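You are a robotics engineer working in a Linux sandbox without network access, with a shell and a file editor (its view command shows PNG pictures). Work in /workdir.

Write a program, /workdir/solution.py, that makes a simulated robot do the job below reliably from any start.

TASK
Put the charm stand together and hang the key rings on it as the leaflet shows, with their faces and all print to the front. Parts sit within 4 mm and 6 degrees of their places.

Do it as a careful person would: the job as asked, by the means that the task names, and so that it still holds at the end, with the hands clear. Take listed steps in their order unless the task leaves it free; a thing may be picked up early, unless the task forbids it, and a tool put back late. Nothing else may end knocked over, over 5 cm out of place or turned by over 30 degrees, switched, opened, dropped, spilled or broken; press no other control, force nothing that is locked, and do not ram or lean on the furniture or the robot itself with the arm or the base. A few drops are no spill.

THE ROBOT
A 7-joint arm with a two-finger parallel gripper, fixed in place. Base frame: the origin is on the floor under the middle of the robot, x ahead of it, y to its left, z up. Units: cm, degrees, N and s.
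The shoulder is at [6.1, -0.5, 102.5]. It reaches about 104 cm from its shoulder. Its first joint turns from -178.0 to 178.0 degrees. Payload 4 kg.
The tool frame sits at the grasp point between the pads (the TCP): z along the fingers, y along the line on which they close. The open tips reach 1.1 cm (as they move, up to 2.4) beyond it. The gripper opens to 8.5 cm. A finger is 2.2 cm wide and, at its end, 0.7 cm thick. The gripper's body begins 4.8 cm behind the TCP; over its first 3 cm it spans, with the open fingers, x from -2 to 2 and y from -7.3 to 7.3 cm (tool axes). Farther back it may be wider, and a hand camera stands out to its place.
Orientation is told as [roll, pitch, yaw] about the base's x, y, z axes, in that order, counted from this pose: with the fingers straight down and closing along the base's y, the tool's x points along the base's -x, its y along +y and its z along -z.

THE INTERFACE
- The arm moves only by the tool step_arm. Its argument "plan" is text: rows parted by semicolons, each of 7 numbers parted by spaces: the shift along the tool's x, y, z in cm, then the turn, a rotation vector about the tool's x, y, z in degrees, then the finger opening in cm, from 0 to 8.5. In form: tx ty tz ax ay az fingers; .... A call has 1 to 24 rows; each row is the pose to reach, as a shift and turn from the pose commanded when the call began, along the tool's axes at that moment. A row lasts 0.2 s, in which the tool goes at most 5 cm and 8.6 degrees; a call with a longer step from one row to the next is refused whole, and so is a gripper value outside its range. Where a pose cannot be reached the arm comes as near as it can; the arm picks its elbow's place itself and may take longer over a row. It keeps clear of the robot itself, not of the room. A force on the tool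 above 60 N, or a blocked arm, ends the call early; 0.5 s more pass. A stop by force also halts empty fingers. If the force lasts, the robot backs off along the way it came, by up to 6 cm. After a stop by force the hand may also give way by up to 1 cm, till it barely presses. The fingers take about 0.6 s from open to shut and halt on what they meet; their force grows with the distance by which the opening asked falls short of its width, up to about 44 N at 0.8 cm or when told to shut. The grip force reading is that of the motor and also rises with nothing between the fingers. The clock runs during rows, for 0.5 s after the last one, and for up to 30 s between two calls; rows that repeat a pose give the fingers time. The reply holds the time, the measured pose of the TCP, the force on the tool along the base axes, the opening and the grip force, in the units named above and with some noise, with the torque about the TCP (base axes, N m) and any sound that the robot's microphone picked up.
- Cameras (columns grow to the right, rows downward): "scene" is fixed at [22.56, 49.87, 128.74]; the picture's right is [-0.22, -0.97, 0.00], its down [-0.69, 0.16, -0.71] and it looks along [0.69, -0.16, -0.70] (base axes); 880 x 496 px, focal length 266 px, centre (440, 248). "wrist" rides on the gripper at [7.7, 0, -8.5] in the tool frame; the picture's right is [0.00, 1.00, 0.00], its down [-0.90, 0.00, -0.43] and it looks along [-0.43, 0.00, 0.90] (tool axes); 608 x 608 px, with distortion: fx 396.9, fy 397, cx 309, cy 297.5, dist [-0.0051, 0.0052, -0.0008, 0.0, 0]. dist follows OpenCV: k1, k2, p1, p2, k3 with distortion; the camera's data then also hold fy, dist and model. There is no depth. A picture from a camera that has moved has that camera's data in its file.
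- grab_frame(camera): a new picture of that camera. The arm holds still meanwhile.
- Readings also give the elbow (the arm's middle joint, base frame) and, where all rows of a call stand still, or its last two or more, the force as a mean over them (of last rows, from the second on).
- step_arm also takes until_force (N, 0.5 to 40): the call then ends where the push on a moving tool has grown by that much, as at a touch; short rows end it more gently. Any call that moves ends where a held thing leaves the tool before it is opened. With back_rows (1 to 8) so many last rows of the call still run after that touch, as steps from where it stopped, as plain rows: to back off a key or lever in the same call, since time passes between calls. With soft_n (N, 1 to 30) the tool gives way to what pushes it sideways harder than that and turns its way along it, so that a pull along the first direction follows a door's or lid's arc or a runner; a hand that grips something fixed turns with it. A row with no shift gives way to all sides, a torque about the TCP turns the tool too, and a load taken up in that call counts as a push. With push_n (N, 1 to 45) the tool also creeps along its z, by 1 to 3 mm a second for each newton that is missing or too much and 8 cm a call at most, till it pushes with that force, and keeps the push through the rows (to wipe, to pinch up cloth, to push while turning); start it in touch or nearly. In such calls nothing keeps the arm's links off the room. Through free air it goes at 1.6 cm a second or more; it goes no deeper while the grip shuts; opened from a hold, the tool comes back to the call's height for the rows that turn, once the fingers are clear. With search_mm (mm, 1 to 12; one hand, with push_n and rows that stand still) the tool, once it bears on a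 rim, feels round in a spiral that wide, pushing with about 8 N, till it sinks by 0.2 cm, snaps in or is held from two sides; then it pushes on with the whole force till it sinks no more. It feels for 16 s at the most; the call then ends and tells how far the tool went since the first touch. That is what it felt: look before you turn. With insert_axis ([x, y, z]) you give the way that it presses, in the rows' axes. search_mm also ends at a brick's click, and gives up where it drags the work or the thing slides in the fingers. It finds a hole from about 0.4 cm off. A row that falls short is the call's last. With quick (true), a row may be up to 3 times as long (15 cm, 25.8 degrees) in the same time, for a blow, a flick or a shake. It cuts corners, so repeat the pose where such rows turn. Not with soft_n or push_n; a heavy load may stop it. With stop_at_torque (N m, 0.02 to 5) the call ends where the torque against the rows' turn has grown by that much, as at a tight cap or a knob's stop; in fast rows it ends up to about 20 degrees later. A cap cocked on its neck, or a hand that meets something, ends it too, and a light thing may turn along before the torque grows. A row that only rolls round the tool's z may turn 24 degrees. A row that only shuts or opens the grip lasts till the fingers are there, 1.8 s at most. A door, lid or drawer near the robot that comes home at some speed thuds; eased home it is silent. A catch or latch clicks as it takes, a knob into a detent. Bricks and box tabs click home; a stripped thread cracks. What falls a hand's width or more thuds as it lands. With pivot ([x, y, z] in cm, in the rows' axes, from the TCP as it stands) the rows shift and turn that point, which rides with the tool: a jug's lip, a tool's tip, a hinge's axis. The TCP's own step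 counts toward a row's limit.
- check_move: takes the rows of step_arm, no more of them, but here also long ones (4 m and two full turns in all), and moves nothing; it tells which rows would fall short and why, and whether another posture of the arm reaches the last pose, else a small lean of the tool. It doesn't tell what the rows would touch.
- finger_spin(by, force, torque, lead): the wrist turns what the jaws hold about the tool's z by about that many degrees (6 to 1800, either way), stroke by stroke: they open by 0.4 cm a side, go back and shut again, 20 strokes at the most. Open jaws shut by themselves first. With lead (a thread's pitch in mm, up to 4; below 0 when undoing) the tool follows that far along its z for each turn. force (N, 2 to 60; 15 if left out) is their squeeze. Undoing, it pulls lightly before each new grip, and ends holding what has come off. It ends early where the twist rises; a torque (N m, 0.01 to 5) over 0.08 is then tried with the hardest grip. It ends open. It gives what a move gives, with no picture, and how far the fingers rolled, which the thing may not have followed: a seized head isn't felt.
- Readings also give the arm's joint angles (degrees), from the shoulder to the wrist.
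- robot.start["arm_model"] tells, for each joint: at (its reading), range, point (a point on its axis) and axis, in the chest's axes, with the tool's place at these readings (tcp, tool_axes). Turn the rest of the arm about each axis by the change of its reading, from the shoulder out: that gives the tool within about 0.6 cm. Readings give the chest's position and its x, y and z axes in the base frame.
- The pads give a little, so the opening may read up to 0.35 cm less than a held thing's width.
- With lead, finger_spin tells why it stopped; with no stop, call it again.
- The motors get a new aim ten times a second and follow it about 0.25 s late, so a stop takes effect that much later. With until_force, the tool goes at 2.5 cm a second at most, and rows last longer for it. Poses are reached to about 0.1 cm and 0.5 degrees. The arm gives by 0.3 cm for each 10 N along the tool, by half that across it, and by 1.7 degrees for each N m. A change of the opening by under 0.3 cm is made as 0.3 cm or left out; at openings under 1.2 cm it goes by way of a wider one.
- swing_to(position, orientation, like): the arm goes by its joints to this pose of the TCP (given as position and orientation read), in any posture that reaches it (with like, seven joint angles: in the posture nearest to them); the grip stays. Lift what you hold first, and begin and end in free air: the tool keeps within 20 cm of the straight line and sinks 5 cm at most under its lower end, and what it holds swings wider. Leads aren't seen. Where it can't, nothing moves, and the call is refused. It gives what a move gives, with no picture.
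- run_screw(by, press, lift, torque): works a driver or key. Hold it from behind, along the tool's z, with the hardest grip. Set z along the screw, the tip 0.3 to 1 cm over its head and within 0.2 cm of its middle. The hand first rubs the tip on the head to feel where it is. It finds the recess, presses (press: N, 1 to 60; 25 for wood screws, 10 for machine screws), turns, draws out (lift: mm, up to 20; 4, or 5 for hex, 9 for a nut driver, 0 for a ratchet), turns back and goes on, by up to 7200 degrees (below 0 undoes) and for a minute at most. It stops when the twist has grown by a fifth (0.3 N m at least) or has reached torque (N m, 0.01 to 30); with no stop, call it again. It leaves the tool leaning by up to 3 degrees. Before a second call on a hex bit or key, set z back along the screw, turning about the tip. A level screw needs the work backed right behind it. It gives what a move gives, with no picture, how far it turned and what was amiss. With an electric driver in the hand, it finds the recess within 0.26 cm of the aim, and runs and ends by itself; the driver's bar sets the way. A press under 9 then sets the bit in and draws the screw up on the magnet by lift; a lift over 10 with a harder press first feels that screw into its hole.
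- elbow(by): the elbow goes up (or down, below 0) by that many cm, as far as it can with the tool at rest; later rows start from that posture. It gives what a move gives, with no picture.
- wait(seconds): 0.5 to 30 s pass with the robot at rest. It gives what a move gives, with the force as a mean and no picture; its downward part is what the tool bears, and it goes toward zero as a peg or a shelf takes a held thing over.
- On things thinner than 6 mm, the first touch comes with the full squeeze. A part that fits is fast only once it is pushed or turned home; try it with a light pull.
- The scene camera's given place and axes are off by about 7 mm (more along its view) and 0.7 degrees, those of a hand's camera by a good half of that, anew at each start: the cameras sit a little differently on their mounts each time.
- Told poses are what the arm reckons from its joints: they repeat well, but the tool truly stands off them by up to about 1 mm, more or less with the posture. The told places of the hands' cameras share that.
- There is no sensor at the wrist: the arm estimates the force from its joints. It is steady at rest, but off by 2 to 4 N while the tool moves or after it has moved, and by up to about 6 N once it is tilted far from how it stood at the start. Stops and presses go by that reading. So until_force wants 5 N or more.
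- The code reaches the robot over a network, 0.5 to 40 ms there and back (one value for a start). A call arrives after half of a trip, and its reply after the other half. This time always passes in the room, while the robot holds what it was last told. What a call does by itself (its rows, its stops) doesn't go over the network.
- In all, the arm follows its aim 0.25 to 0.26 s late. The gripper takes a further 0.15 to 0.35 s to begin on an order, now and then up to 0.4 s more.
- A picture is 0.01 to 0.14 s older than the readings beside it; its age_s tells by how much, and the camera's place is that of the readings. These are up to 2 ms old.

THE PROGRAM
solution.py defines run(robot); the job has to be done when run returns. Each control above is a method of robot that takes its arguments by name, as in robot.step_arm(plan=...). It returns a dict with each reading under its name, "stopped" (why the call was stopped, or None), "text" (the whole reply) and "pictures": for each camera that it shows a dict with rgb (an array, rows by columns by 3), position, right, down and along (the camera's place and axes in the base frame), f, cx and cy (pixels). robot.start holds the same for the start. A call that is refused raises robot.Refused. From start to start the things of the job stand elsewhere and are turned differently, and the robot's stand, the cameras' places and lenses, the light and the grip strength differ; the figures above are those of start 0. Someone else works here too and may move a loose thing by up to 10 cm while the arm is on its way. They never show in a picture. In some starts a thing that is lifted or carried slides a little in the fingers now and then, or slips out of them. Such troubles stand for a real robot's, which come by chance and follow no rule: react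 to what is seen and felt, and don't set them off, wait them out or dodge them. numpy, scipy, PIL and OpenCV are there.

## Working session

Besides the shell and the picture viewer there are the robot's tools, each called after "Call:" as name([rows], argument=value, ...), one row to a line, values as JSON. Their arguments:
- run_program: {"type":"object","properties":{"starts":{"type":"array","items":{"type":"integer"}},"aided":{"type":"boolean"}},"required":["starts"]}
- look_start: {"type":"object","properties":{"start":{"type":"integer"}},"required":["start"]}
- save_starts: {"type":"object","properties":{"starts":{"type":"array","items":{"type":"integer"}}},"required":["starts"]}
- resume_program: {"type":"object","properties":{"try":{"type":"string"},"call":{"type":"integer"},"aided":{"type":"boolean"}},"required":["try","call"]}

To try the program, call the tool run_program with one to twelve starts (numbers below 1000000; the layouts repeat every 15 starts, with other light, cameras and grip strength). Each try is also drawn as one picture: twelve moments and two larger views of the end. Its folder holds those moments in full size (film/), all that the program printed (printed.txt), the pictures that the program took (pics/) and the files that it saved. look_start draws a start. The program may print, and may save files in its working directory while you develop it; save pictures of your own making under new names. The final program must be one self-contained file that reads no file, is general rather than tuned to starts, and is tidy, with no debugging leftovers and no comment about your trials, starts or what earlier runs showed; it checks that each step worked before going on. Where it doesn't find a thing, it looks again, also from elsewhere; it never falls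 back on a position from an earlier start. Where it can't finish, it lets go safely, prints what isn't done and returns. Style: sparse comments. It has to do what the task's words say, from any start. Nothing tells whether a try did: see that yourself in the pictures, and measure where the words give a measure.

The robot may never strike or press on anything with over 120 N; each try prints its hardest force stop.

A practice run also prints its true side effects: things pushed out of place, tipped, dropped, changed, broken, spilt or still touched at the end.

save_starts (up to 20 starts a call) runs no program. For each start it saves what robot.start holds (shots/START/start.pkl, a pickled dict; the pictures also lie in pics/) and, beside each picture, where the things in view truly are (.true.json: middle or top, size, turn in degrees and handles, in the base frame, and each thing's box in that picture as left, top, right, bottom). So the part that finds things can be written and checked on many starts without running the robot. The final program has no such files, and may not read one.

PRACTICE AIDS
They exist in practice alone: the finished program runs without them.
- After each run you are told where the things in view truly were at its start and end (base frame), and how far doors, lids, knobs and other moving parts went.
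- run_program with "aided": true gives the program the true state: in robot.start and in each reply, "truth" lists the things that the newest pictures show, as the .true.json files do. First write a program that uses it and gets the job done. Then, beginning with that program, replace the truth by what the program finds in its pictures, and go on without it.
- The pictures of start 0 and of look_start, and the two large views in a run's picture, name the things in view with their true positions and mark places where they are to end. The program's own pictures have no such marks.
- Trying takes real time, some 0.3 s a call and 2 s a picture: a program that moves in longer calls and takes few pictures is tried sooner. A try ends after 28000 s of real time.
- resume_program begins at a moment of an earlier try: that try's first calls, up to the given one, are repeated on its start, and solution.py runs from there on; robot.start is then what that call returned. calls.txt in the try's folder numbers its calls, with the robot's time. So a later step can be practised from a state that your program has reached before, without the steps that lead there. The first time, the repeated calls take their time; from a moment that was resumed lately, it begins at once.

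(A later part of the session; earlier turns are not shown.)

```bash
cd /workdir; ls -la . dev dev/src; wc -l dev/src/*.py
```

```text
.:
total 96
drwxr-xr-x  7 agent agent  4096 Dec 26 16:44 .
drwxr-xr-x 22 root  root   4096 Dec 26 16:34 ..
drwxr-xr-x  3 agent agent  4096 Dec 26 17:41 dev
drwxr-xr-x  2 agent agent  4096 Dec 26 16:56 pics
drwxr-xr-x 29 agent agent  4096 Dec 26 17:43 runs
drwxr-xr-x 17 agent agent  4096 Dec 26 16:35 shots
-rw-r--r--  1 agent agent 64387 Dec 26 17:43 solution.py
drwxr-xr-x  3 agent agent  4096 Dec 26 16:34 start0

dev:
total 356
drwxr-xr-x 3 agent agent 4096 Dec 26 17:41 .
drwxr-xr-x 7 agent agent 4096 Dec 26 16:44 ..
-rw-r--r-- 1 agent agent  481 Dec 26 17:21 build.py
-rw-r--r-- 1 agent agent 9644 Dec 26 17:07 c2_old.py
-rw-r--r-- 1 agent agent 2231 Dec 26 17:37 devtail.py
-rw-r--r-- 1 agent agent  256 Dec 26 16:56 leaf0.npy
-rw-r--r-- 1 agent agent  256 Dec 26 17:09 leaflet0.npy
-rw-r--r-- 1 agent agent  256 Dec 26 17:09 leaflet1.npy
-rw-r--r-- 1 agent agent  256 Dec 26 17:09 leaflet10.npy
-rw-r--r-- 1 agent agent  256 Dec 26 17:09 leaflet11.npy
-rw-r--r-- 1 agent agent  256 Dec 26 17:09 leaflet12.npy
-rw-r--r-- 1 agent agent  256 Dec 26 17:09 leaflet13.npy
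-rw-r--r-- 1 agent agent  256 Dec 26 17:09 leaflet14.npy
-rw-r--r-- 1 agent agent  256 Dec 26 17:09 leaflet2.npy
-rw-r--r-- 1 agent agent  256 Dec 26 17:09 leaflet3.npy
-rw-r--r-- 1 agent agent  256 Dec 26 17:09 leaflet4.npy
-rw-r--r-- 1 agent agent  256 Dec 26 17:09 leaflet5.npy
-rw-r--r-- 1 agent agent  256 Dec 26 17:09 leaflet6.npy
-rw-r--r-- 1 agent agent  256 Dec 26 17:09 leaflet7.npy
-rw-r--r-- 1 agent agent  256 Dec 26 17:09 leaflet8.npy
-rw-r--r-- 1 agent agent  256 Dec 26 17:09 leaflet9.npy
-rw-r--r-- 1 agent agent 2001 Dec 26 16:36 lib0.py
-rw-r--r-- 1 agent agent 6493 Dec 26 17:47 m1.py
-rw-r--r-- 1 agent agent  401 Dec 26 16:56 m10.py
-rw-r--r-- 1 agent agent  994 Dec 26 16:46 m2.py
-rw-r--r-- 1 agent agent  801 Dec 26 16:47 m3.py
-rw-r--r-- 1 agent agent 1699 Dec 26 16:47 m4.py
-rw-r--r-- 1 agent agent  659 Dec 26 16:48 m5.py
-rw-r--r-- 1 agent agent  342 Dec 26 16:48 m6.py
-rw-r--r-- 1 agent agent  932 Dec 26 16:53 m7.py
-rw-r--r-- 1 agent agent  740 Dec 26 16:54 m8.py
-rw-r--r-- 1 agent agent 1277 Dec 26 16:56 m9.py
-rw-r--r-- 1 agent agent 1291 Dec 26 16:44 meas0.py
-rw-r--r-- 1 agent agent  516 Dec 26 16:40 mont.py
-rw-r--r-- 1 agent agent  256 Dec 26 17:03 mount0.npy
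-rw-r--r-- 1 agent agent  256 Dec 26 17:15 mount0_fine.npy
-rw-r--r-- 1 agent agent  256 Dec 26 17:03 mount1.npy
-rw-r--r-- 1 agent agent  256 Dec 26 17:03 mount10.npy
-rw-r--r-- 1 agent agent  256 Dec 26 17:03 mount11.npy
-rw-r--r-- 1 agent agent  256 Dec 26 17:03 mount12.npy
-rw-r--r-- 1 agent agent  256 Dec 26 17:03 mount13.npy
-rw-r--r-- 1 agent agent  256 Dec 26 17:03 mount14.npy
-rw-r--r-- 1 agent agent  256 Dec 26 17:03 mount2.npy
-rw-r--r-- 1 agent agent  256 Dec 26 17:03 mount3.npy
-rw-r--r-- 1 agent agent  256 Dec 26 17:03 mount4.npy
-rw-r--r-- 1 agent agent  256 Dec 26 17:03 mount5.npy
-rw-r--r-- 1 agent agent  256 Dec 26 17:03 mount6.npy
-rw-r--r-- 1 agent agent  256 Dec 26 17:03 mount7.npy
-rw-r--r-- 1 agent agent  256 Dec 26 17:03 mount8.npy
-rw-r--r-- 1 agent agent  256 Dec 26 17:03 mount9.npy
drwxr-xr-x 2 agent agent 4096 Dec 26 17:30 src
-rw-r--r-- 1 agent agent 1126 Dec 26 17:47 t1.py
-rw-r--r-- 1 agent agent  906 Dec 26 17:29 t10.py
-rw-r--r-- 1 agent agent  129 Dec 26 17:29 t11.py
-rw-r--r-- 1 agent agent  901 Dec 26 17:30 t12.py
-rw-r--r-- 1 agent agent  648 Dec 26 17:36 t13.py
-rw-r--r-- 1 agent agent  673 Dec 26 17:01 t2.py
-rw-r--r-- 1 agent agent 1275 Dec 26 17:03 t3.py
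-rw-r--r-- 1 agent agent  842 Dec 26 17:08 t4.py
-rw-r--r-- 1 agent agent 1026 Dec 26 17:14 t5.py
-rw-r--r-- 1 agent agent  807 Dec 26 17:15 t6.py
-rw-r--r-- 1 agent agent 1484 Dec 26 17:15 t7.py
-rw-r--r-- 1 agent agent  583 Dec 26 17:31 t8.py
-rw-r--r-- 1 agent agent 1432 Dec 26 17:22 t9.py
-rw-r--r-- 1 agent agent 3962 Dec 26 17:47 world0.pkl
-rw-r--r-- 1 agent agent 3962 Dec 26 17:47 world1.pkl
-rw-r--r-- 1 agent agent 3962 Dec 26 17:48 world10.pkl
-rw-r--r-- 1 agent agent 3962 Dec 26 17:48 world11.pkl
-rw-r--r-- 1 agent agent 3962 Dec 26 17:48 world12.pkl
-rw-r--r-- 1 agent agent 3962 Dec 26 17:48 world13.pkl
-rw-r--r-- 1 agent agent 3962 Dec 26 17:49 world14.pkl
-rw-r--r-- 1 agent agent 3962 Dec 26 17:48 world2.pkl
-rw-r--r-- 1 agent agent 3962 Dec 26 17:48 world3.pkl
-rw-r--r-- 1 agent agent 3962 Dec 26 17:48 world4.pkl
-rw-r--r-- 1 agent agent 3962 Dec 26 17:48 world5.pkl
-rw-r--r-- 1 agent agent 3962 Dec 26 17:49 world6.pkl
-rw-r--r-- 1 agent agent 3962 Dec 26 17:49 world7.pkl
-rw-r--r-- 1 agent agent 3962 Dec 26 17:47 world8.pkl
-rw-r--r-- 1 agent agent 3962 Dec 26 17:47 world9.pkl
-rw-r--r-- 1 agent agent 1080 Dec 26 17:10 x1.py
-rw-r--r-- 1 agent agent 1284 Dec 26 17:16 x2.py
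-rw-r--r-- 1 agent agent  659 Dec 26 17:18 x3.py
-rw-r--r-- 1 agent agent   96 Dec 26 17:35 x4.py
-rw-r--r-- 1 agent agent  286 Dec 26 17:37 x5.py
-rw-r--r-- 1 agent agent  988 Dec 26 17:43 x6.py
-rw-r--r-- 1 agent agent  843 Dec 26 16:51 x_survey.py

dev/src:
total 88
drwxr-xr-x 2 agent agent  4096 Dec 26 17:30 .
drwxr-xr-x 3 agent agent  4096 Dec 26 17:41 ..
-rw-r--r-- 1 agent agent  4544 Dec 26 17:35 a_geom.py
-rw-r--r-- 1 agent agent  7588 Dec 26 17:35 b_shapes.py
-rw-r--r-- 1 agent agent  7855 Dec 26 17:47 c2_find.py
-rw-r--r-- 1 agent agent  7382 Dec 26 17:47 c_view.py
-rw-r--r-- 1 agent agent  6870 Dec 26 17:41 d_arm.py
-rw-r--r-- 1 agent agent  4507 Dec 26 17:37 e2_ways.py
-rw-r--r-- 1 agent agent  6062 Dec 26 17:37 e3_drag.py
-rw-r--r-- 1 agent agent  4499 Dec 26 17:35 e_world.py
-rw-r--r-- 1 agent agent 13135 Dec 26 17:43 f_job.py
  152 dev/src/a_geom.py
  184 dev/src/b_shapes.py
  155 dev/src/c2_find.py
  154 dev/src/c_view.py
  154 dev/src/d_arm.py
   86 dev/src/e2_ways.py
  104 dev/src/e3_drag.py
  118 dev/src/e_world.py
  270 dev/src/f_job.py
 1377 total
```

```bash
cd /workdir; cat dev/src/a_geom.py dev/src/b_shapes.py
```

```text
"""Builds the charm stand of the leaflet and hangs the key rings on it. Units: cm, degrees, N."""
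import itertools

import cv2
import numpy as np
from scipy import fft, sparse
from scipy.sparse.csgraph import dijkstra
from scipy.spatial import ConvexHull
from scipy.spatial.transform import Rotation

X, Y, Z = np.eye(3)
TABLE = 74.0


class Trouble(Exception):
    """A step that can't be done."""


# ---------------------------------------------------------------- frames

def turn(vector):
    return cv2.Rodrigues(np.radians(np.asarray(vector, float)))[0]


def turn_of(R):
    return Rotation.from_matrix(R[:3, :3]).as_rotvec(degrees=True)


def frame(p=(0, 0, 0), R=None):
    T = np.eye(4)
    T[:3, 3] = p
    if R is not None:
        T[:3, :3] = R
    return T


def shift(x=0.0, y=0.0, z=0.0):
    return frame((x, y, z))


def flat(x, y, yaw, z=TABLE):
    return frame((x, y, z), turn(Z * yaw))


def nudge(d):
    return frame(d[:3], turn(d[3:6]))


def inv(T):
    return frame(-T[:3, :3].T @ T[:3, 3], T[:3, :3].T)


def carry(T, P):
    return np.asarray(P, float) @ T[:3, :3].T + T[:3, 3]


def gap(A, B):
    """Shift and turn from A to B, in A's axes."""
    D = inv(A) @ B
    return np.r_[D[:3, 3], turn_of(D)]


def yaw_of(T):
    return np.degrees(np.arctan2(T[1, 0], T[0, 0]))


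def wrap(a):
    return (a + 180.0) % 360.0 - 180.0


def norm(v):
    return np.linalg.norm(v, axis=-1)


def heading(a):
    return np.array([np.cos(np.radians(a)), np.sin(np.radians(a)), 0.0])


# ---------------------------------------------------------------- shapes

class Shape:
    """Edge samples for fitting to pictures, and boxes for hiding and for clearance."""

    def __init__(self, pitch=0.3, on_hand=False):
        self.pitch, self.on_hand = pitch, on_hand
        self.P, self.T, self.D = (np.zeros((0, 3)) for _ in range(3))
        self.edge = np.zeros(0, int)
        self.boxes = np.zeros((0, 2, 3))

    def samples(self, P, T, dark=0.0):
        self.edge = np.r_[self.edge, np.full(len(P), self.edge[-1] + 1 if len(self.edge) else 0)]
        self.P = np.r_[self.P, P]
        self.T = np.r_[self.T, T + 0 * P]
        self.D = np.r_[self.D, dark + 0 * P]
        return self

    def line(self, a, b, dark=0.0):
        a, b = np.array(a, float), np.array(b, float)
        n = max(3, int(norm(b - a) / self.pitch))
        t = (np.arange(n) + 1.0) / (n + 1)
        return self.samples(a + t[:, None] * (b - a), (b - a) / norm(b - a), dark)

    def rect(self, x, y, z, dark=False):
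        c = np.array([(x[0], y[0], z), (x[1], y[0], z), (x[1], y[1], z), (x[0], y[1], z)], float)
        for a, b in zip(c, np.roll(c, -1, 0)):
            self.line(a, b, np.cross(Z, b - a) / norm(b - a) * dark)
        return self

    def circle(self, centre, r, u=X, v=Y, dark=False):
        a = np.linspace(0, 2 * np.pi, max(12, int(2 * np.pi * r / self.pitch)), endpoint=False)[:, None]
        out = np.cos(a) * u + np.sin(a) * v
        return self.samples(centre + r * out, np.cos(a) * v - np.sin(a) * u, -out * dark)

    def prism(self, outline, u, v, w, half):
        c = np.array([a * u + b * v for a, b in outline])
        for a, b in zip(c, np.roll(c, -1, 0)):
            self.line(a - w * half, b - w * half).line(a + w * half, b + w * half)
            self.line(a - w * half, a + w * half)
        return self

    def box(self, x, y, z):
        lo_hi = np.sort(np.array([x, y, z], float), axis=1).T
        self.boxes = np.r_[self.boxes, [[lo_hi.mean(0), (lo_hi[1] - lo_hi[0]) / 2]]]
        return self

    @property
    def outline(self):
        """Points all round it."""
        corners = self.boxes[:, None, 0] + self.boxes[:, None, 1] * list(itertools.product((-1, 1), repeat=3))
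        return np.r_[corners.reshape(-1, 3), self.P[::6]]

    def slab(self, x, y, top):
        self.rect((-x, x), (-y, y), top).box((-x, x), (-y, y), (0, top))
        return self


def blocked(eye, P, T, boxes, grow=-0.02):
    """Which points the boxes (in frame T) hide from the eye."""
    Ti = inv(T)
    o = carry(Ti, eye)
    d = carry(Ti, P) - o
    d = np.where(np.abs(d) < 1e-9, 1e-9, d)[:, None]
    a = (boxes[:, 0] - boxes[:, 1] - grow - o) / d
    b = (boxes[:, 0] + boxes[:, 1] + grow - o) / d
    near, far = np.minimum(a, b).max(2), np.maximum(a, b).min(2)
    return ((near < far) & (near < 1) & (far > 0)).any(1)


def box_distance(P, T, boxes):
    q = np.abs(carry(inv(T), P)[..., None, :] - boxes[:, 0]) - boxes[:, 1]
    return (norm(np.maximum(q, 0)) + np.minimum(q.max(-1), 0)).min(-1)


# ---------------------------------------------------------------- the kit
# Each part has x to the right, y to the back and z up from its foot.

BASE_TOP, SLOT_X, SLOT_Y, RECESS, TAG_SLOT_Y = 2.4, 11.2, 3.0, (6.2, -5.5), -6.6
TAB, STEP_TOP, PANEL_TOP, NOTCH = 1.9, 13.1, 21.9, 1.5
NOTCHES = ((-3.0, STEP_TOP), (1.0, PANEL_TOP), (3.6, PANEL_TOP))
RAIL_TOP, HEADER_TOP, PEGS, PEG_Z = 3.2, 7.8, (-7.5, -2.5, 2.5, 7.5), 2.2
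HALF = 0.45
RING_Z, RING_R, HANG, CHARM_WIDTH = 4.55, 1.22, 0.87, 3.85
TAG_DEPTH, RECESS_DEPTH = 1.5, 0.5
TAG_TOP, DISH_TOP, DISH_R, HOLDER_TOP = 4.2, 2.2, 2.6, 1.5
LEAFLET_REST = frame(Z * (TABLE + 0.55), turn(X * -30))
RACK_SLOTS = [(x, y) for y in (-3.0, 3.0) for x in (-9.3, -3.1, 3.1, 9.3)]


def notch(middle, rim, floor):
    return [(middle - 0.48, rim), (middle - 0.48, floor), (middle + 0.48, floor), (middle + 0.48, rim)]


def base_shape():
    s = Shape().slab(13.5, 8.5, BASE_TOP)
    for side in (-1, 1):
        s.rect(side * SLOT_X + np.array([-0.48, 0.48]), (SLOT_Y - 3.52, SLOT_Y + 3.52), BASE_TOP, dark=True)
        s.circle((side * RECESS[0], RECESS[1], BASE_TOP), 2.15, dark=True)
    return s.rect((-2.55, 2.55), (TAG_SLOT_Y - 0.18, TAG_SLOT_Y + 0.18), BASE_TOP, dark=True)


def panel_shape():
    low, mid, high = (notch(y, top, top - NOTCH) for y, top in NOTCHES)
    outline = [(-5.2, TAB), (-5.2, STEP_TOP), *low, (-0.8, STEP_TOP), (-0.8, PANEL_TOP), *mid, *high,
               (5.2, PANEL_TOP), (5.2, TAB)]
    s = Shape(0.25).prism(outline, Y, Z, X, HALF)
    for (y0, z0), (y1, z1) in zip(outline, outline[1:]):
        if z0 == z1:
            s.box((-HALF, HALF), (y0, y1), (TAB, z0))
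    return s.box((-HALF, HALF), (-3.5, 3.5), (0, TAB + 1))


def board_shape(top):
    outline = [(-13, 0), *notch(-SLOT_X, 0, NOTCH), *notch(SLOT_X, 0, NOTCH), (13, 0)]
    s = Shape(0.25).prism(outline + [(13, top), (-13, top)], X, Z, Y, HALF)
    for (x0, z0), (x1, z1) in zip(outline, outline[1:]):
        if z0 == z1:
            s.box((x0, x1), (-HALF, HALF), (z0, top))
    return s


def rail_shape():
    s = board_shape(RAIL_TOP)
    for x in PEGS:
        for r, y0, y1 in ((0.225, -0.5, -2.6), (0.4, -2.65, -3.15)):
            s.line((x - r, y0, PEG_Z), (x - r, y1, PEG_Z)).line((x + r, y0, PEG_Z), (x + r, y1, PEG_Z))
            s.box((x - 0.8 * r, x + 0.8 * r), (y0, y1), (PEG_Z - 0.8 * r, PEG_Z + 0.8 * r))
    return s


def rack_shape():
    s = Shape().slab(12.5, 4.5, HOLDER_TOP)
    for x, y in RACK_SLOTS:
        s.rect((x - 2.1, x + 2.1), (y - 0.51, y + 0.51), HOLDER_TOP, dark=True)
    return s


def tag_shape():
    s = Shape(0.2).prism([(-2.5, 0), (2.5, 0), (2.5, TAG_TOP), (-2.5, TAG_TOP)], X, Z, Y, 0.15)
    return s.box((-2.5, 2.5), (-0.15, 0.15), (0, TAG_TOP))


def dish_shape():
    s = Shape(0.25).circle(Z * DISH_TOP, DISH_R).circle(Z * DISH_TOP, 2.27)
    for x, y in ((2.6, 1.0), (2.3, 1.8), (1.8, 2.3), (1.0, 2.6)):
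        s.box((-x, x), (-y, y), (0, DISH_TOP - 0.05))
    return s


def charm_shape():
    s = Shape(0.15).circle(Z * RING_Z, RING_R, X, Z)
    return s.box((-1.95, 1.95), (-0.4, 0.4), (0, 3.2)).box((-1.3, 1.3), (-0.1, 0.1), (3.2, 5.8))


def leaflet_shape():
    s = Shape(0.6).line((-21, 0, 0), (21, 0, 0))
    for x in (-21, 21):
        s.line((x, 0, 0), (x, 0, 20))
    for z in (0.9, 13.9):
        s.line((-20.1, 0, z), (20.1, 0, z))
    return s.box((-21, 21), (0.05, 12), (0, 29.7))


def group(members):
    """One shape made of several (shape, frame), all squarely set to it."""
    s = Shape()
    for shape, T in members:
        for e in np.unique(shape.edge):
            i = shape.edge == e
            s.samples(carry(T, shape.P[i]), shape.T[i] @ T[:3, :3].T, shape.D[i] @ T[:3, :3].T)
        s.boxes = np.r_[s.boxes, np.stack([carry(T, shape.boxes[:, 0]), shape.boxes[:, 1] @ np.abs(T[:3, :3].T)], 1)]
    return s


BASE, PANEL, RAIL, HEADER, RACK = base_shape(), panel_shape(), rail_shape(), board_shape(HEADER_TOP), rack_shape()
TAG, DISH, CHARM, LEAFLET = tag_shape(), dish_shape(), charm_shape(), leaflet_shape()
PANEL_BLOCK, TAG_BLOCK = Shape().slab(6.5, 5.0, 2.4), Shape(0.2).slab(3.5, 1.8, HOLDER_TOP)
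BOARD_BLOCK = Shape().box((-3.5, 3.5), (-8, 8), (0, 1.6))
POT = Shape(0.25).circle(Z * 3.1, 1.7).box((-1.7, 1.7), (-1.0, 1.0), (0, 3.05)).box((-1.0, 1.0), (-1.7, 1.7), (0, 3.05))
PANEL_SEATS = [shift(-3.8, 0, 0.5), shift(3.8, 0, 0.5)]
BOARD_SEATS = [shift(0, y, 0.5) for y in (-6.0, 0.0, 6.0)]
TAG_SEAT = shift(z=0.4)

# Where the leaflet puts the parts, in the base's frame.
PANEL_PLACES = [shift(side * SLOT_X, SLOT_Y, BASE_TOP - TAB) for side in (-1, 1)]
BOARD_PLACES = [shift(0, SLOT_Y + y, BASE_TOP - TAB + top - 2 * NOTCH) for y, top in NOTCHES]
DISH_PLACES = {'pink': shift(-RECESS[0], RECESS[1], BASE_TOP - RECESS_DEPTH),
               'green': shift(RECESS[0], RECESS[1], BASE_TOP - RECESS_DEPTH)}
TAG_PLACE = shift(0, TAG_SLOT_Y, BASE_TOP - TAG_DEPTH)
CHARM_PLACES = [(colour, rail @ shift(x, -1.8, PEG_Z - HANG - RING_Z))
                for rail, row in zip(BOARD_PLACES, (('orange', 'green') * 2, ('blue', 'yellow') * 2))
                for x, colour in zip(PEGS, row)]


# ---------------------------------------------------------------- the hand

PIXEL_ORIGIN = -0.5


def tip_reach(width):
    """How far the finger tips stand beyond the TCP."""
    return np.sqrt(5.75 ** 2 - (width / 2 - 0.57) ** 2) - 3.3


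def finger_balls(width):
    h, e = width / 2, tip_reach(width)
    a = 0.8 * (1 - width / 8.5)
    inner, outer = (h + 0.75, e - 4.45), (h + 2.45, e - 5.1)
    knuckle = (3.06 + 3.15 * np.cos(a) + 0.38 * np.sin(a), -8.35 + 3.15 * np.sin(a) - 0.38 * np.cos(a))
    rods = [((h + 0.36, e - 0.36), (h + 0.7, e - 3.4), 0.36, 0.7, 1.1, 6), (inner, outer, 0.7, 0.6, 1.5, 3),
            ((1.32, -7.75), inner, 0.65, 0.65, 2.0, 6), (outer, knuckle, 0.6, 0.75, 2.0, 6),
            (knuckle, (3.06, -8.35), 0.75, 0.9, 1.5, 3)]
    balls = []
    for p, q, r0, r1, half, count in rods:
        for t in np.linspace(0, 1, count):
            (y, z), r = np.add(p, t * np.subtract(q, p)), r0 + t * (r1 - r0)
            balls += [(x, side * y, z, r) for x in (r - half, 0, half - r) for side in (-1, 1)]
    return np.array(balls)


def body_balls():
    balls = [(0, y, -6.6, 1.9) for y in (-1.5, 0, 1.5)]
    balls += [(x, y, -5.3, 0.55) for x in (-1.2, 1.2) for y in np.linspace(-1.6, 1.6, 5)]
    balls += [(0, 0, -z, 3.9) for z in np.arange(10.5, 32, 2.5)]
    balls += [(2.6 * np.cos(a), 2.6 * np.sin(a), -9.2, 1.3) for a in np.arange(0, 6.2, np.pi / 4)]
    balls += [(8.2, 0, -9.6, 2.0), (6.0, 0, -11.0, 1.0)]
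    balls += [(-4.9, y, z, 1.4) for y in (-0.7, 0.7) for z in (-9.1, -10.8)]
    balls += [(5.7, y, -15.2, 1.8) for y in (-3.4, -1.1, 1.1, 3.4)]
    return np.array(balls)


BODY_BALLS, PAD_BALLS = body_balls(), 36


def hand_balls(width):
    """The hand as spheres (x, y, z, radius) in the tool's frame."""
    return np.r_[finger_balls(width), BODY_BALLS]


def hand_mask(view):
    mask = np.zeros(view.rgb.shape[:2], np.uint8)
    balls = hand_balls(view.width)
    balls = balls[(balls[:, 2] > -10) & (balls[:, 0] < 5)]
    Q = carry(inv(view.cam) @ view.tool, balls[:, :3])
    for q, uv, r in zip(Q, view.pixels(Q), balls[:, 3]):
        if q[2] > 2:
            cv2.circle(mask, (int(uv[0]), int(uv[1])), int((r + 0.2) * view.f[0] / q[2]), 1, -1)
    return mask > 0


def pad_shape(width):
    s = Shape(0.15, on_hand=True)
    e = tip_reach(width)
    for y in (-width / 2, width / 2):
        s.line((0.9, y, e - 0.02), (-0.7, y, e - 0.02), -Z).line((-1.05, y, e - 0.4), (-1.05, y, e - 3.5), X)
    return s
```

```bash
cd /workdir; cat dev/src/c_view.py dev/src/c2_find.py
```

```text
# ---------------------------------------------------------------- pictures

DOWNWARD = np.diag([-1.0, 1.0, -1.0])


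def tool_frame(reading):
    R = Rotation.from_euler('xyz', reading['orientation'], degrees=True).as_matrix()
    return frame(reading['position'], R @ DOWNWARD)


class View:
    """A picture with its camera. `mount` is the camera's true frame within its told one."""

    def __init__(self, pic, tool, width, mount=None):
        u, _, vt = np.linalg.svd(np.array([pic['right'], pic['down'], pic['along']], float).T)
        self.told = frame(pic['position'], u @ vt)
        self.tool, self.width = tool, width
        self.f = np.array([pic['f'], pic.get('fy', pic['f'])])
        self.centre = np.array([pic['cx'], pic['cy']])
        self.dist = np.asarray(pic.get('dist', np.zeros(5)), float)
        self.rgb = np.ascontiguousarray(pic['rgb'][..., :3])
        self.smooth = cv2.GaussianBlur(self.rgb.astype(np.float32), (0, 0), 0.6)
        self.size = np.array(self.rgb.shape[1::-1])
        self.cast = np.ones(3, np.float32)
        self.remount(np.eye(4) if mount is None else mount)

    def remount(self, mount):
        self.mount = mount
        self.hand = hand_mask(self)

    @property
    def cam(self):
        return self.told @ self.mount

    @property
    def eye(self):
        return self.cam[:3, 3]

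    def pixels(self, Q):
        """Pixels of points given in the camera's frame."""
        z = np.maximum(Q[..., 2], 1e-3)
        x, y = np.clip(Q[..., 0] / z, -3, 3), np.clip(Q[..., 1] / z, -3, 3)
        k1, k2, p1, p2, k3 = self.dist[:5]
        r = np.minimum(x * x + y * y, 2.0)
        g = 1 + r * (k1 + r * (k2 + r * k3))
        uv = np.stack([x * g + 2 * p1 * x * y + p2 * (r + 2 * x * x),
                       y * g + p1 * (r + 2 * y * y) + 2 * p2 * x * y], -1)
        return uv * self.f + self.centre + PIXEL_ORIGIN

    def project(self, P):
        return self.pixels(carry(inv(self.cam), P))

    def rays(self, uv):
        uv = np.asarray(uv, float)
        Q = np.concatenate([(uv - self.centre) / self.f, np.ones(uv.shape[:-1] + (1,))], -1)
        for _ in range(2):
            Q[..., :2] += (uv - self.pixels(Q)) / self.f
        return Q @ self.cam[:3, :3].T

    def on_level(self, uv, z):
        d = self.rays(uv)
        return self.eye + d * (z - self.eye[2]) / np.minimum(d[..., 2:], -1e-3)

    def open_at(self, uv, margin=3):
        """Which pixels lie in the picture and off the hand."""
        inside = ((uv > margin) & (uv < self.size - 1 - margin)).all(-1)
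        ij = np.clip(np.rint(uv), 0, self.size - 1).astype(int)
        return inside & ~self.hand[ij[..., 1], ij[..., 0]]

    def sample(self, uv, image=None):
        image = self.smooth if image is None else image
        grid = uv.reshape(uv.shape[0], -1, 2).astype(np.float32)
        out = cv2.remap(image, grid[..., 0], grid[..., 1], cv2.INTER_LINEAR, borderMode=cv2.BORDER_REPLICATE)
        return out.reshape(uv.shape[:-1] + image.shape[2:])


def find_edges(view, shape, T, reach, others=()):
    """Looks across each visible edge sample for the picture's edge.

    Gives the samples' indices, the pixels found, the normals, and how plainly each was and could be seen."""
    P = carry(T, shape.P)
    uv = view.project(P)
    along = view.project(P + 0.05 * shape.T @ T[:3, :3].T) - uv
    step = norm(along) / 0.05 * shape.pitch
    ok = (view.open_at(uv) | shape.on_hand) & (step > 0.4)
    for U, boxes in [(T, shape.boxes), *others]:
        if len(boxes) and ok.any():
            ok[ok] = ~blocked(view.eye, P[ok], U, boxes)
    i = np.flatnonzero(ok)
    if not len(i):
        return i, np.zeros((0, 2)), np.zeros((0, 2)), np.zeros(0), np.zeros(0)
    uv, t = uv[i], along[i] / norm(along[i])[:, None]
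    n = t[:, ::-1] * (-1, 1)
    s = np.arange(-reach - 2, reach + 2.01, 0.5)
    grid = uv[:, None, None] + s[:, None, None] * n[:, None, None] + np.array([-1.0, 0, 1])[:, None] * t[:, None, None]
    colour = view.sample(grid).mean(2)
    slope = (colour[:, 2:] - colour[:, :-2]) / (40 + colour[:, 1:-1].mean(2, keepdims=True)) * 100
    light = slope.mean(2)
    strength = np.sqrt(light ** 2 + 4 * ((slope - light[..., None]) ** 2).mean(2))
    dark = np.sign(((view.project(P[i] + 0.05 * shape.D[i] @ T[:3, :3].T) - uv) * n).sum(1))
    strength[light * dark[:, None] > 0] = 0
    s = s[2:-2]
    a, b, c = strength[:, :-2], strength[:, 1:-1], strength[:, 2:]
    score = np.where((b >= a) & (b > c) & (b > 2.0), np.sqrt(b) / (1 + (s / (0.6 * reach)) ** 2), 0)
    k, row = score.argmax(1), np.arange(len(i))
    a, b, c = a[row, k], b[row, k], c[row, k]
    found = uv + n * (s[k] + 0.25 * (a - c) / np.minimum(a - 2 * b + c, -1e-6))[:, None]
    weight = (score[row, k] > 0) * (view.open_at(found) | shape.on_hand) * np.minimum(b / 6, 1)

    # Parallel edges of the shape that nearly coincide in the picture can't be told apart.
    d = uv[:, None] - uv[None]
    across, lengthwise = np.abs((d * n[:, None]).sum(2)), np.abs((d * t[:, None]).sum(2))
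    twin = (across < 2.5) & (lengthwise < step[i][:, None]) & (np.abs(t @ t.T) > 0.9)
    twin &= shape.edge[i][:, None] != shape.edge[i]
    worth = np.minimum(step[i] / 2.5, 1) * np.where(twin.any(1), 0.15, 1.0)
    return i, found, n, weight * worth, worth


class Fit:
    """Fits parameters x so that shapes lie on the edges of pictures.

    `scene(x)` lists (view, shape, the shape's frame, the camera's frame, others that hide it).
    `spread` is how far each parameter is expected to lie from zero."""

    def __init__(self, scene, spread, reaches=(6, 4, 2.5, 2), start=None):
        spread = np.asarray(spread, float)
        self.x = np.zeros(len(spread)) if start is None else np.array(start, float)
        for reach in reaches:
            self.matches = [find_edges(v, s, v.cam @ inv(cam) @ T, reach, others)
                            for v, s, T, cam, others in scene(self.x)]
            weight = np.concatenate([m[3] for m in self.matches])
            r = self.misses(scene, self.x)
            J = np.stack([(self.misses(scene, self.x + 1e-3 * e) - r) * 1e3 for e in np.eye(len(spread))], 1)
            d = np.zeros(len(spread))
            for soft in np.geomspace(0.8, 0.22, 6) * reach:
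                w = weight / (1 + ((r + J @ d) / soft) ** 2) ** 2
                H = J.T @ (J * w[:, None]) + np.diag(1 / spread ** 2)
                d = -np.linalg.solve(H, J.T @ (w * r) + (self.x / spread ** 2))
            self.x = self.x + d
        self.doubt = np.sqrt(np.diag(np.linalg.inv(H)))

        # The share of the visible edges that were found in place; a long edge counts little more than a short one.
        worth, slack = [], []
        for (v, s, T, cam, _), (i, *_, plain) in zip(scene(self.x), self.matches):
            worth.append(plain / np.sqrt(np.maximum(np.bincount(s.edge[i], plain)[s.edge[i]], 3)))
            slack.append(np.clip(0.06 * v.f[0] / norm(carry(T, s.P[i]) - cam[:3, 3]), 1, 2.5))
        worth, hit = np.concatenate(worth), (np.abs(r + J @ d) < np.concatenate(slack)) & (weight > 0)
        self.seen, self.share = len(hit), worth @ hit / (worth.sum() + 0.1)

    def misses(self, scene, x):
        return np.concatenate([((v.pixels(carry(inv(cam) @ T, s.P[i])) - found) * n).sum(1)
                               for (v, s, T, cam, _), (i, found, n, *_) in zip(scene(x), self.matches)])


# ---------------------------------------------------------------- finding things

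HUES = {'orange': (8, 32), 'yellow': (36, 62), 'green': (95, 158), 'teal': (158, 190), 'blue': (198, 235),
        'pink': (318, 353), 'red': (340, 368)}


def settle(views, shape, T, spread=(1, 1, 0.1, 0.01, 0.01, 4), reaches=(9, 6, 4, 2.5, 2.5), others=(), axes=None):
    """The frame near T in which the shape fits the pictures best, and that fit.

    `spread` counts along and about `axes`, by default the room's at T's origin."""
    axes = frame(T[:3, 3]) if axes is None else axes
    within = inv(axes) @ T
    fit = Fit(lambda x: [(v, shape, axes @ nudge(x) @ within, v.cam, others) for v in views], spread, reaches)
    return axes @ nudge(fit.x) @ within, fit


def hunt(views, shape, T, spread, tries, enough, others=(), axes=None):
    """Like `settle`, but if the fit is poor it starts again from each of `tries`, steps along and about the axes."""
    axes = frame(T[:3, 3]) if axes is None else axes
    best = settle(views, shape, T, spread, others=others, axes=axes)
    seen = best[1].seen
    for step in sorted(tries, key=lambda step: norm(np.array(step) / spread)):
        if best[1].share >= enough:
            break
        there = axes @ nudge(step)
        U, fit = settle(views, shape, there @ inv(axes) @ T, spread, (14, 8, 4, 2.5), others, there)
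        if fit.share > best[1].share + 0.05 and fit.seen > 0.4 * seen:
            best = settle(views, shape, U, spread, (4, 2.5), others, U @ inv(T) @ axes)
    return best


def tinted(view, colour, least=0.4):
    """Where the picture has that strong colour."""
    h, s, v = cv2.split(cv2.cvtColor(view.smooth / 255 / view.cast, cv2.COLOR_RGB2HSV))
    lo, hi = HUES[colour]
    return (((h - lo) % 360 <= hi - lo) & (s > least) & (v > 0.08)).astype(np.float32)


class Plan:
    """Level maps of what pictures show, as seen from above."""

    def __init__(self, views, middle=(56, 18), radius=64, cell=0.3):
        self.views, self.cell = views, cell
        self.size = cv2.getOptimalDFTSize(int(2 * radius / cell))
        self.corner = np.array(middle[:2]) - cell * self.size / 2
        self.grid = self.corner + cell * np.moveaxis(np.mgrid[:self.size, :self.size], 0, -1)
        self.spectra = {}

    def mean(self, z, layer):
        """The mean over the pictures of `layer(view, pixels)` at that height."""
        total, count = 0, 0
        for v in self.views:
            uv = v.project(np.dstack([self.grid, np.full(self.grid.shape[:2], z)]))
            seen = cv2.erode(v.open_at(uv).astype(np.uint8), np.ones((3, 3)))
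            total, count = total + layer(v, uv) * seen, count + seen
        return total / np.maximum(count, 1)

    @staticmethod
    def grain(view, uv):
        """Edges as complex numbers: twice their normal's angle, with a length from 0 to 1."""
        c = np.log(view.sample(uv) + 12)
        c = 2.5 * c - 1.5 * c.mean(2, keepdims=True)
        g = (cv2.Scharr(c, -1, 0, 1) + 1j * cv2.Scharr(c, -1, 1, 0)) / 32
        return (g * g).mean(2) / ((np.abs(g) ** 2).mean(2) + 0.06 ** 2)

    def spectrum(self, z):
        if z not in self.spectra:
            self.spectra[z] = fft.fft2(self.mean(z, self.grain).astype(np.complex64))
        return self.spectra[z]

    def peaks(self, score, count, apart=2.0):
        score, out = score.copy(), []
        for _ in range(count):
            i = np.unravel_index(score.argmax(), score.shape)
            out.append((score[i], self.grid[i]))
            cv2.circle(score, (int(i[1]), int(i[0])), int(apart / self.cell), -9, -1)
        return out

    def guesses(self, shape, rest, yaws, count, where=1.0):
        """Likely frames of a shape that stands as in `rest`, but shifted and turned, by its upper edges."""
        P, T = carry(rest, shape.P), shape.T @ rest[:3, :3].T
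        top = (np.abs(T[:, 2]) < 0.1) & ~blocked(rest[:3, 3] + 1e4 * Z, P + 0.1 * Z, rest, shape.boxes, 0.02)
        P, T = P[top], T[top]
        spot = (P[:, 0] - rest[0, 3] + 1j * (P[:, 1] - rest[1, 3])) / self.cell
        sense = -(T[:, 0] + 1j * T[:, 1]) ** 2
        weight = 1 - 0.5 * (sense * sense.mean().conj()).real
        levels = np.round(P[:, 2] / 0.3) * 0.3
        found = []
        for yaw in yaws:
            spin, total = np.exp(1j * np.radians(yaw)), 0
            for z in np.unique(levels):
                at, kernel = spot[levels == z] * spin, np.zeros((self.size, self.size), np.complex64)
                np.add.at(kernel, (np.rint(at.real).astype(int), np.rint(at.imag).astype(int)),
                          (weight * sense)[levels == z] * spin ** 2)
                total = total + self.spectrum(z) * fft.fft2(kernel).conj()
            score = fft.ifft2(total).real / weight.sum() * where
            found += [(s, frame((*xy, rest[2, 3]), turn(Z * yaw) @ rest[:3, :3])) for s, xy in self.peaks(score, 3)]
        kept = []
        for s, T in sorted(found, key=lambda f: -f[0]):
            if len(kept) < count and all(norm(gap(T, U)[:3]) > 2 or norm(gap(T, U)[3:]) > 12 for U in kept):
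                kept.append(T)
        return kept


def best_fit(views, shape, guesses, least, others=()):
    """The frame that fits best among those near the guesses, or None."""
    fits = [settle(views, shape, T, reaches=(6, 4, 2.5), others=others) for T in guesses]
    fits = [(fit.share, T) for T, fit in fits if fit.seen > 0.2 * len(shape.P) and fit.share > least]
    return settle(views, shape, max(fits, key=lambda f: f[0])[1], others=others)[0] if fits else None


def both_ways(frames):
    return [T @ frame(R=turn(Z * a)) for T in frames for a in (0, 180)]


def lens_shift(views, pads, lens):
    """The shift of the camera from `lens` (its frame on the tool) that puts the pads on their edges."""
    light = [cv2.GaussianBlur(np.log(v.smooth.mean(2) + 20), (0, 0), 1.5) for v in views]
    slope = np.mean([np.clip(np.stack(np.gradient(m)[::-1], -1), -0.08, 0.08) for m in light], 0)
    span = np.arange(-1.4, 1.41, 0.07)
    shifts = np.stack(np.meshgrid(span, span, 1.3 * span[::2]), -1).reshape(-1, 1, 3)
    view, Q = views[0], carry(inv(lens), pads.P)
    along = view.pixels(carry(inv(lens), pads.P + 0.05 * pads.T)) - view.pixels(Q)
    n = along[:, ::-1] * (-1, 1) / norm(along)[:, None]
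    n *= -np.sign(((view.pixels(carry(inv(lens), pads.P + 0.05 * pads.D)) - view.pixels(Q)) * n).sum(1))[:, None]
    uv = view.pixels(Q - shifts).transpose(1, 0, 2)
    score = np.concatenate([(view.sample(part, slope) * n[:, None]).sum(2) for part in np.array_split(uv, 4, 1)], 1)
    return shifts[sum(score[pads.edge == e].mean(0) for e in np.unique(pads.edge)).argmax(), 0]


def calibrate(views):
    """Finds how the camera truly sits from the base and the open finger pads, or None if the base isn't seen.

    Gives the camera's frame within its told one and within the true tool frame."""
    pads = pad_shape(views[0].width)
    lens = LENS @ nudge(np.mean([gap(LENS, inv(v.tool) @ v.told) for v in views], 0))

    def scene(base, x):
        T = base @ nudge([x[9], x[10], x[11], 0, 0, x[12]])
        return [item for v in views for item in ((v, pads, v.told @ inv(lens) @ frame(x[6:9]), v.told @ nudge(x), ()),
                                                 (v, BASE, T, v.told @ nudge(x), ()))]

    start = np.r_[lens_shift(views, pads, lens), np.zeros(10)]
    for v in views:
        v.remount(nudge(start))
    spread = [0.6] * 3 + [0.5] * 3 + [0.02] * 3 + [1, 1, 0.1, 2]
    fits = [Fit(lambda x: scene(T, x), spread, (10, 8, 6, 4, 2.5, 2), start)
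            for T in both_ways(Plan(views).guesses(BASE, flat(0, 0, 0), range(0, 180, 2), 2))]
    fit = max(fits, key=lambda f: f.share)
    if fit.share < 0.65:
        return None
    for v in views:
        v.remount(nudge(fit.x))
    return nudge(fit.x), frame(-fit.x[6:9]) @ lens @ nudge(fit.x)
```

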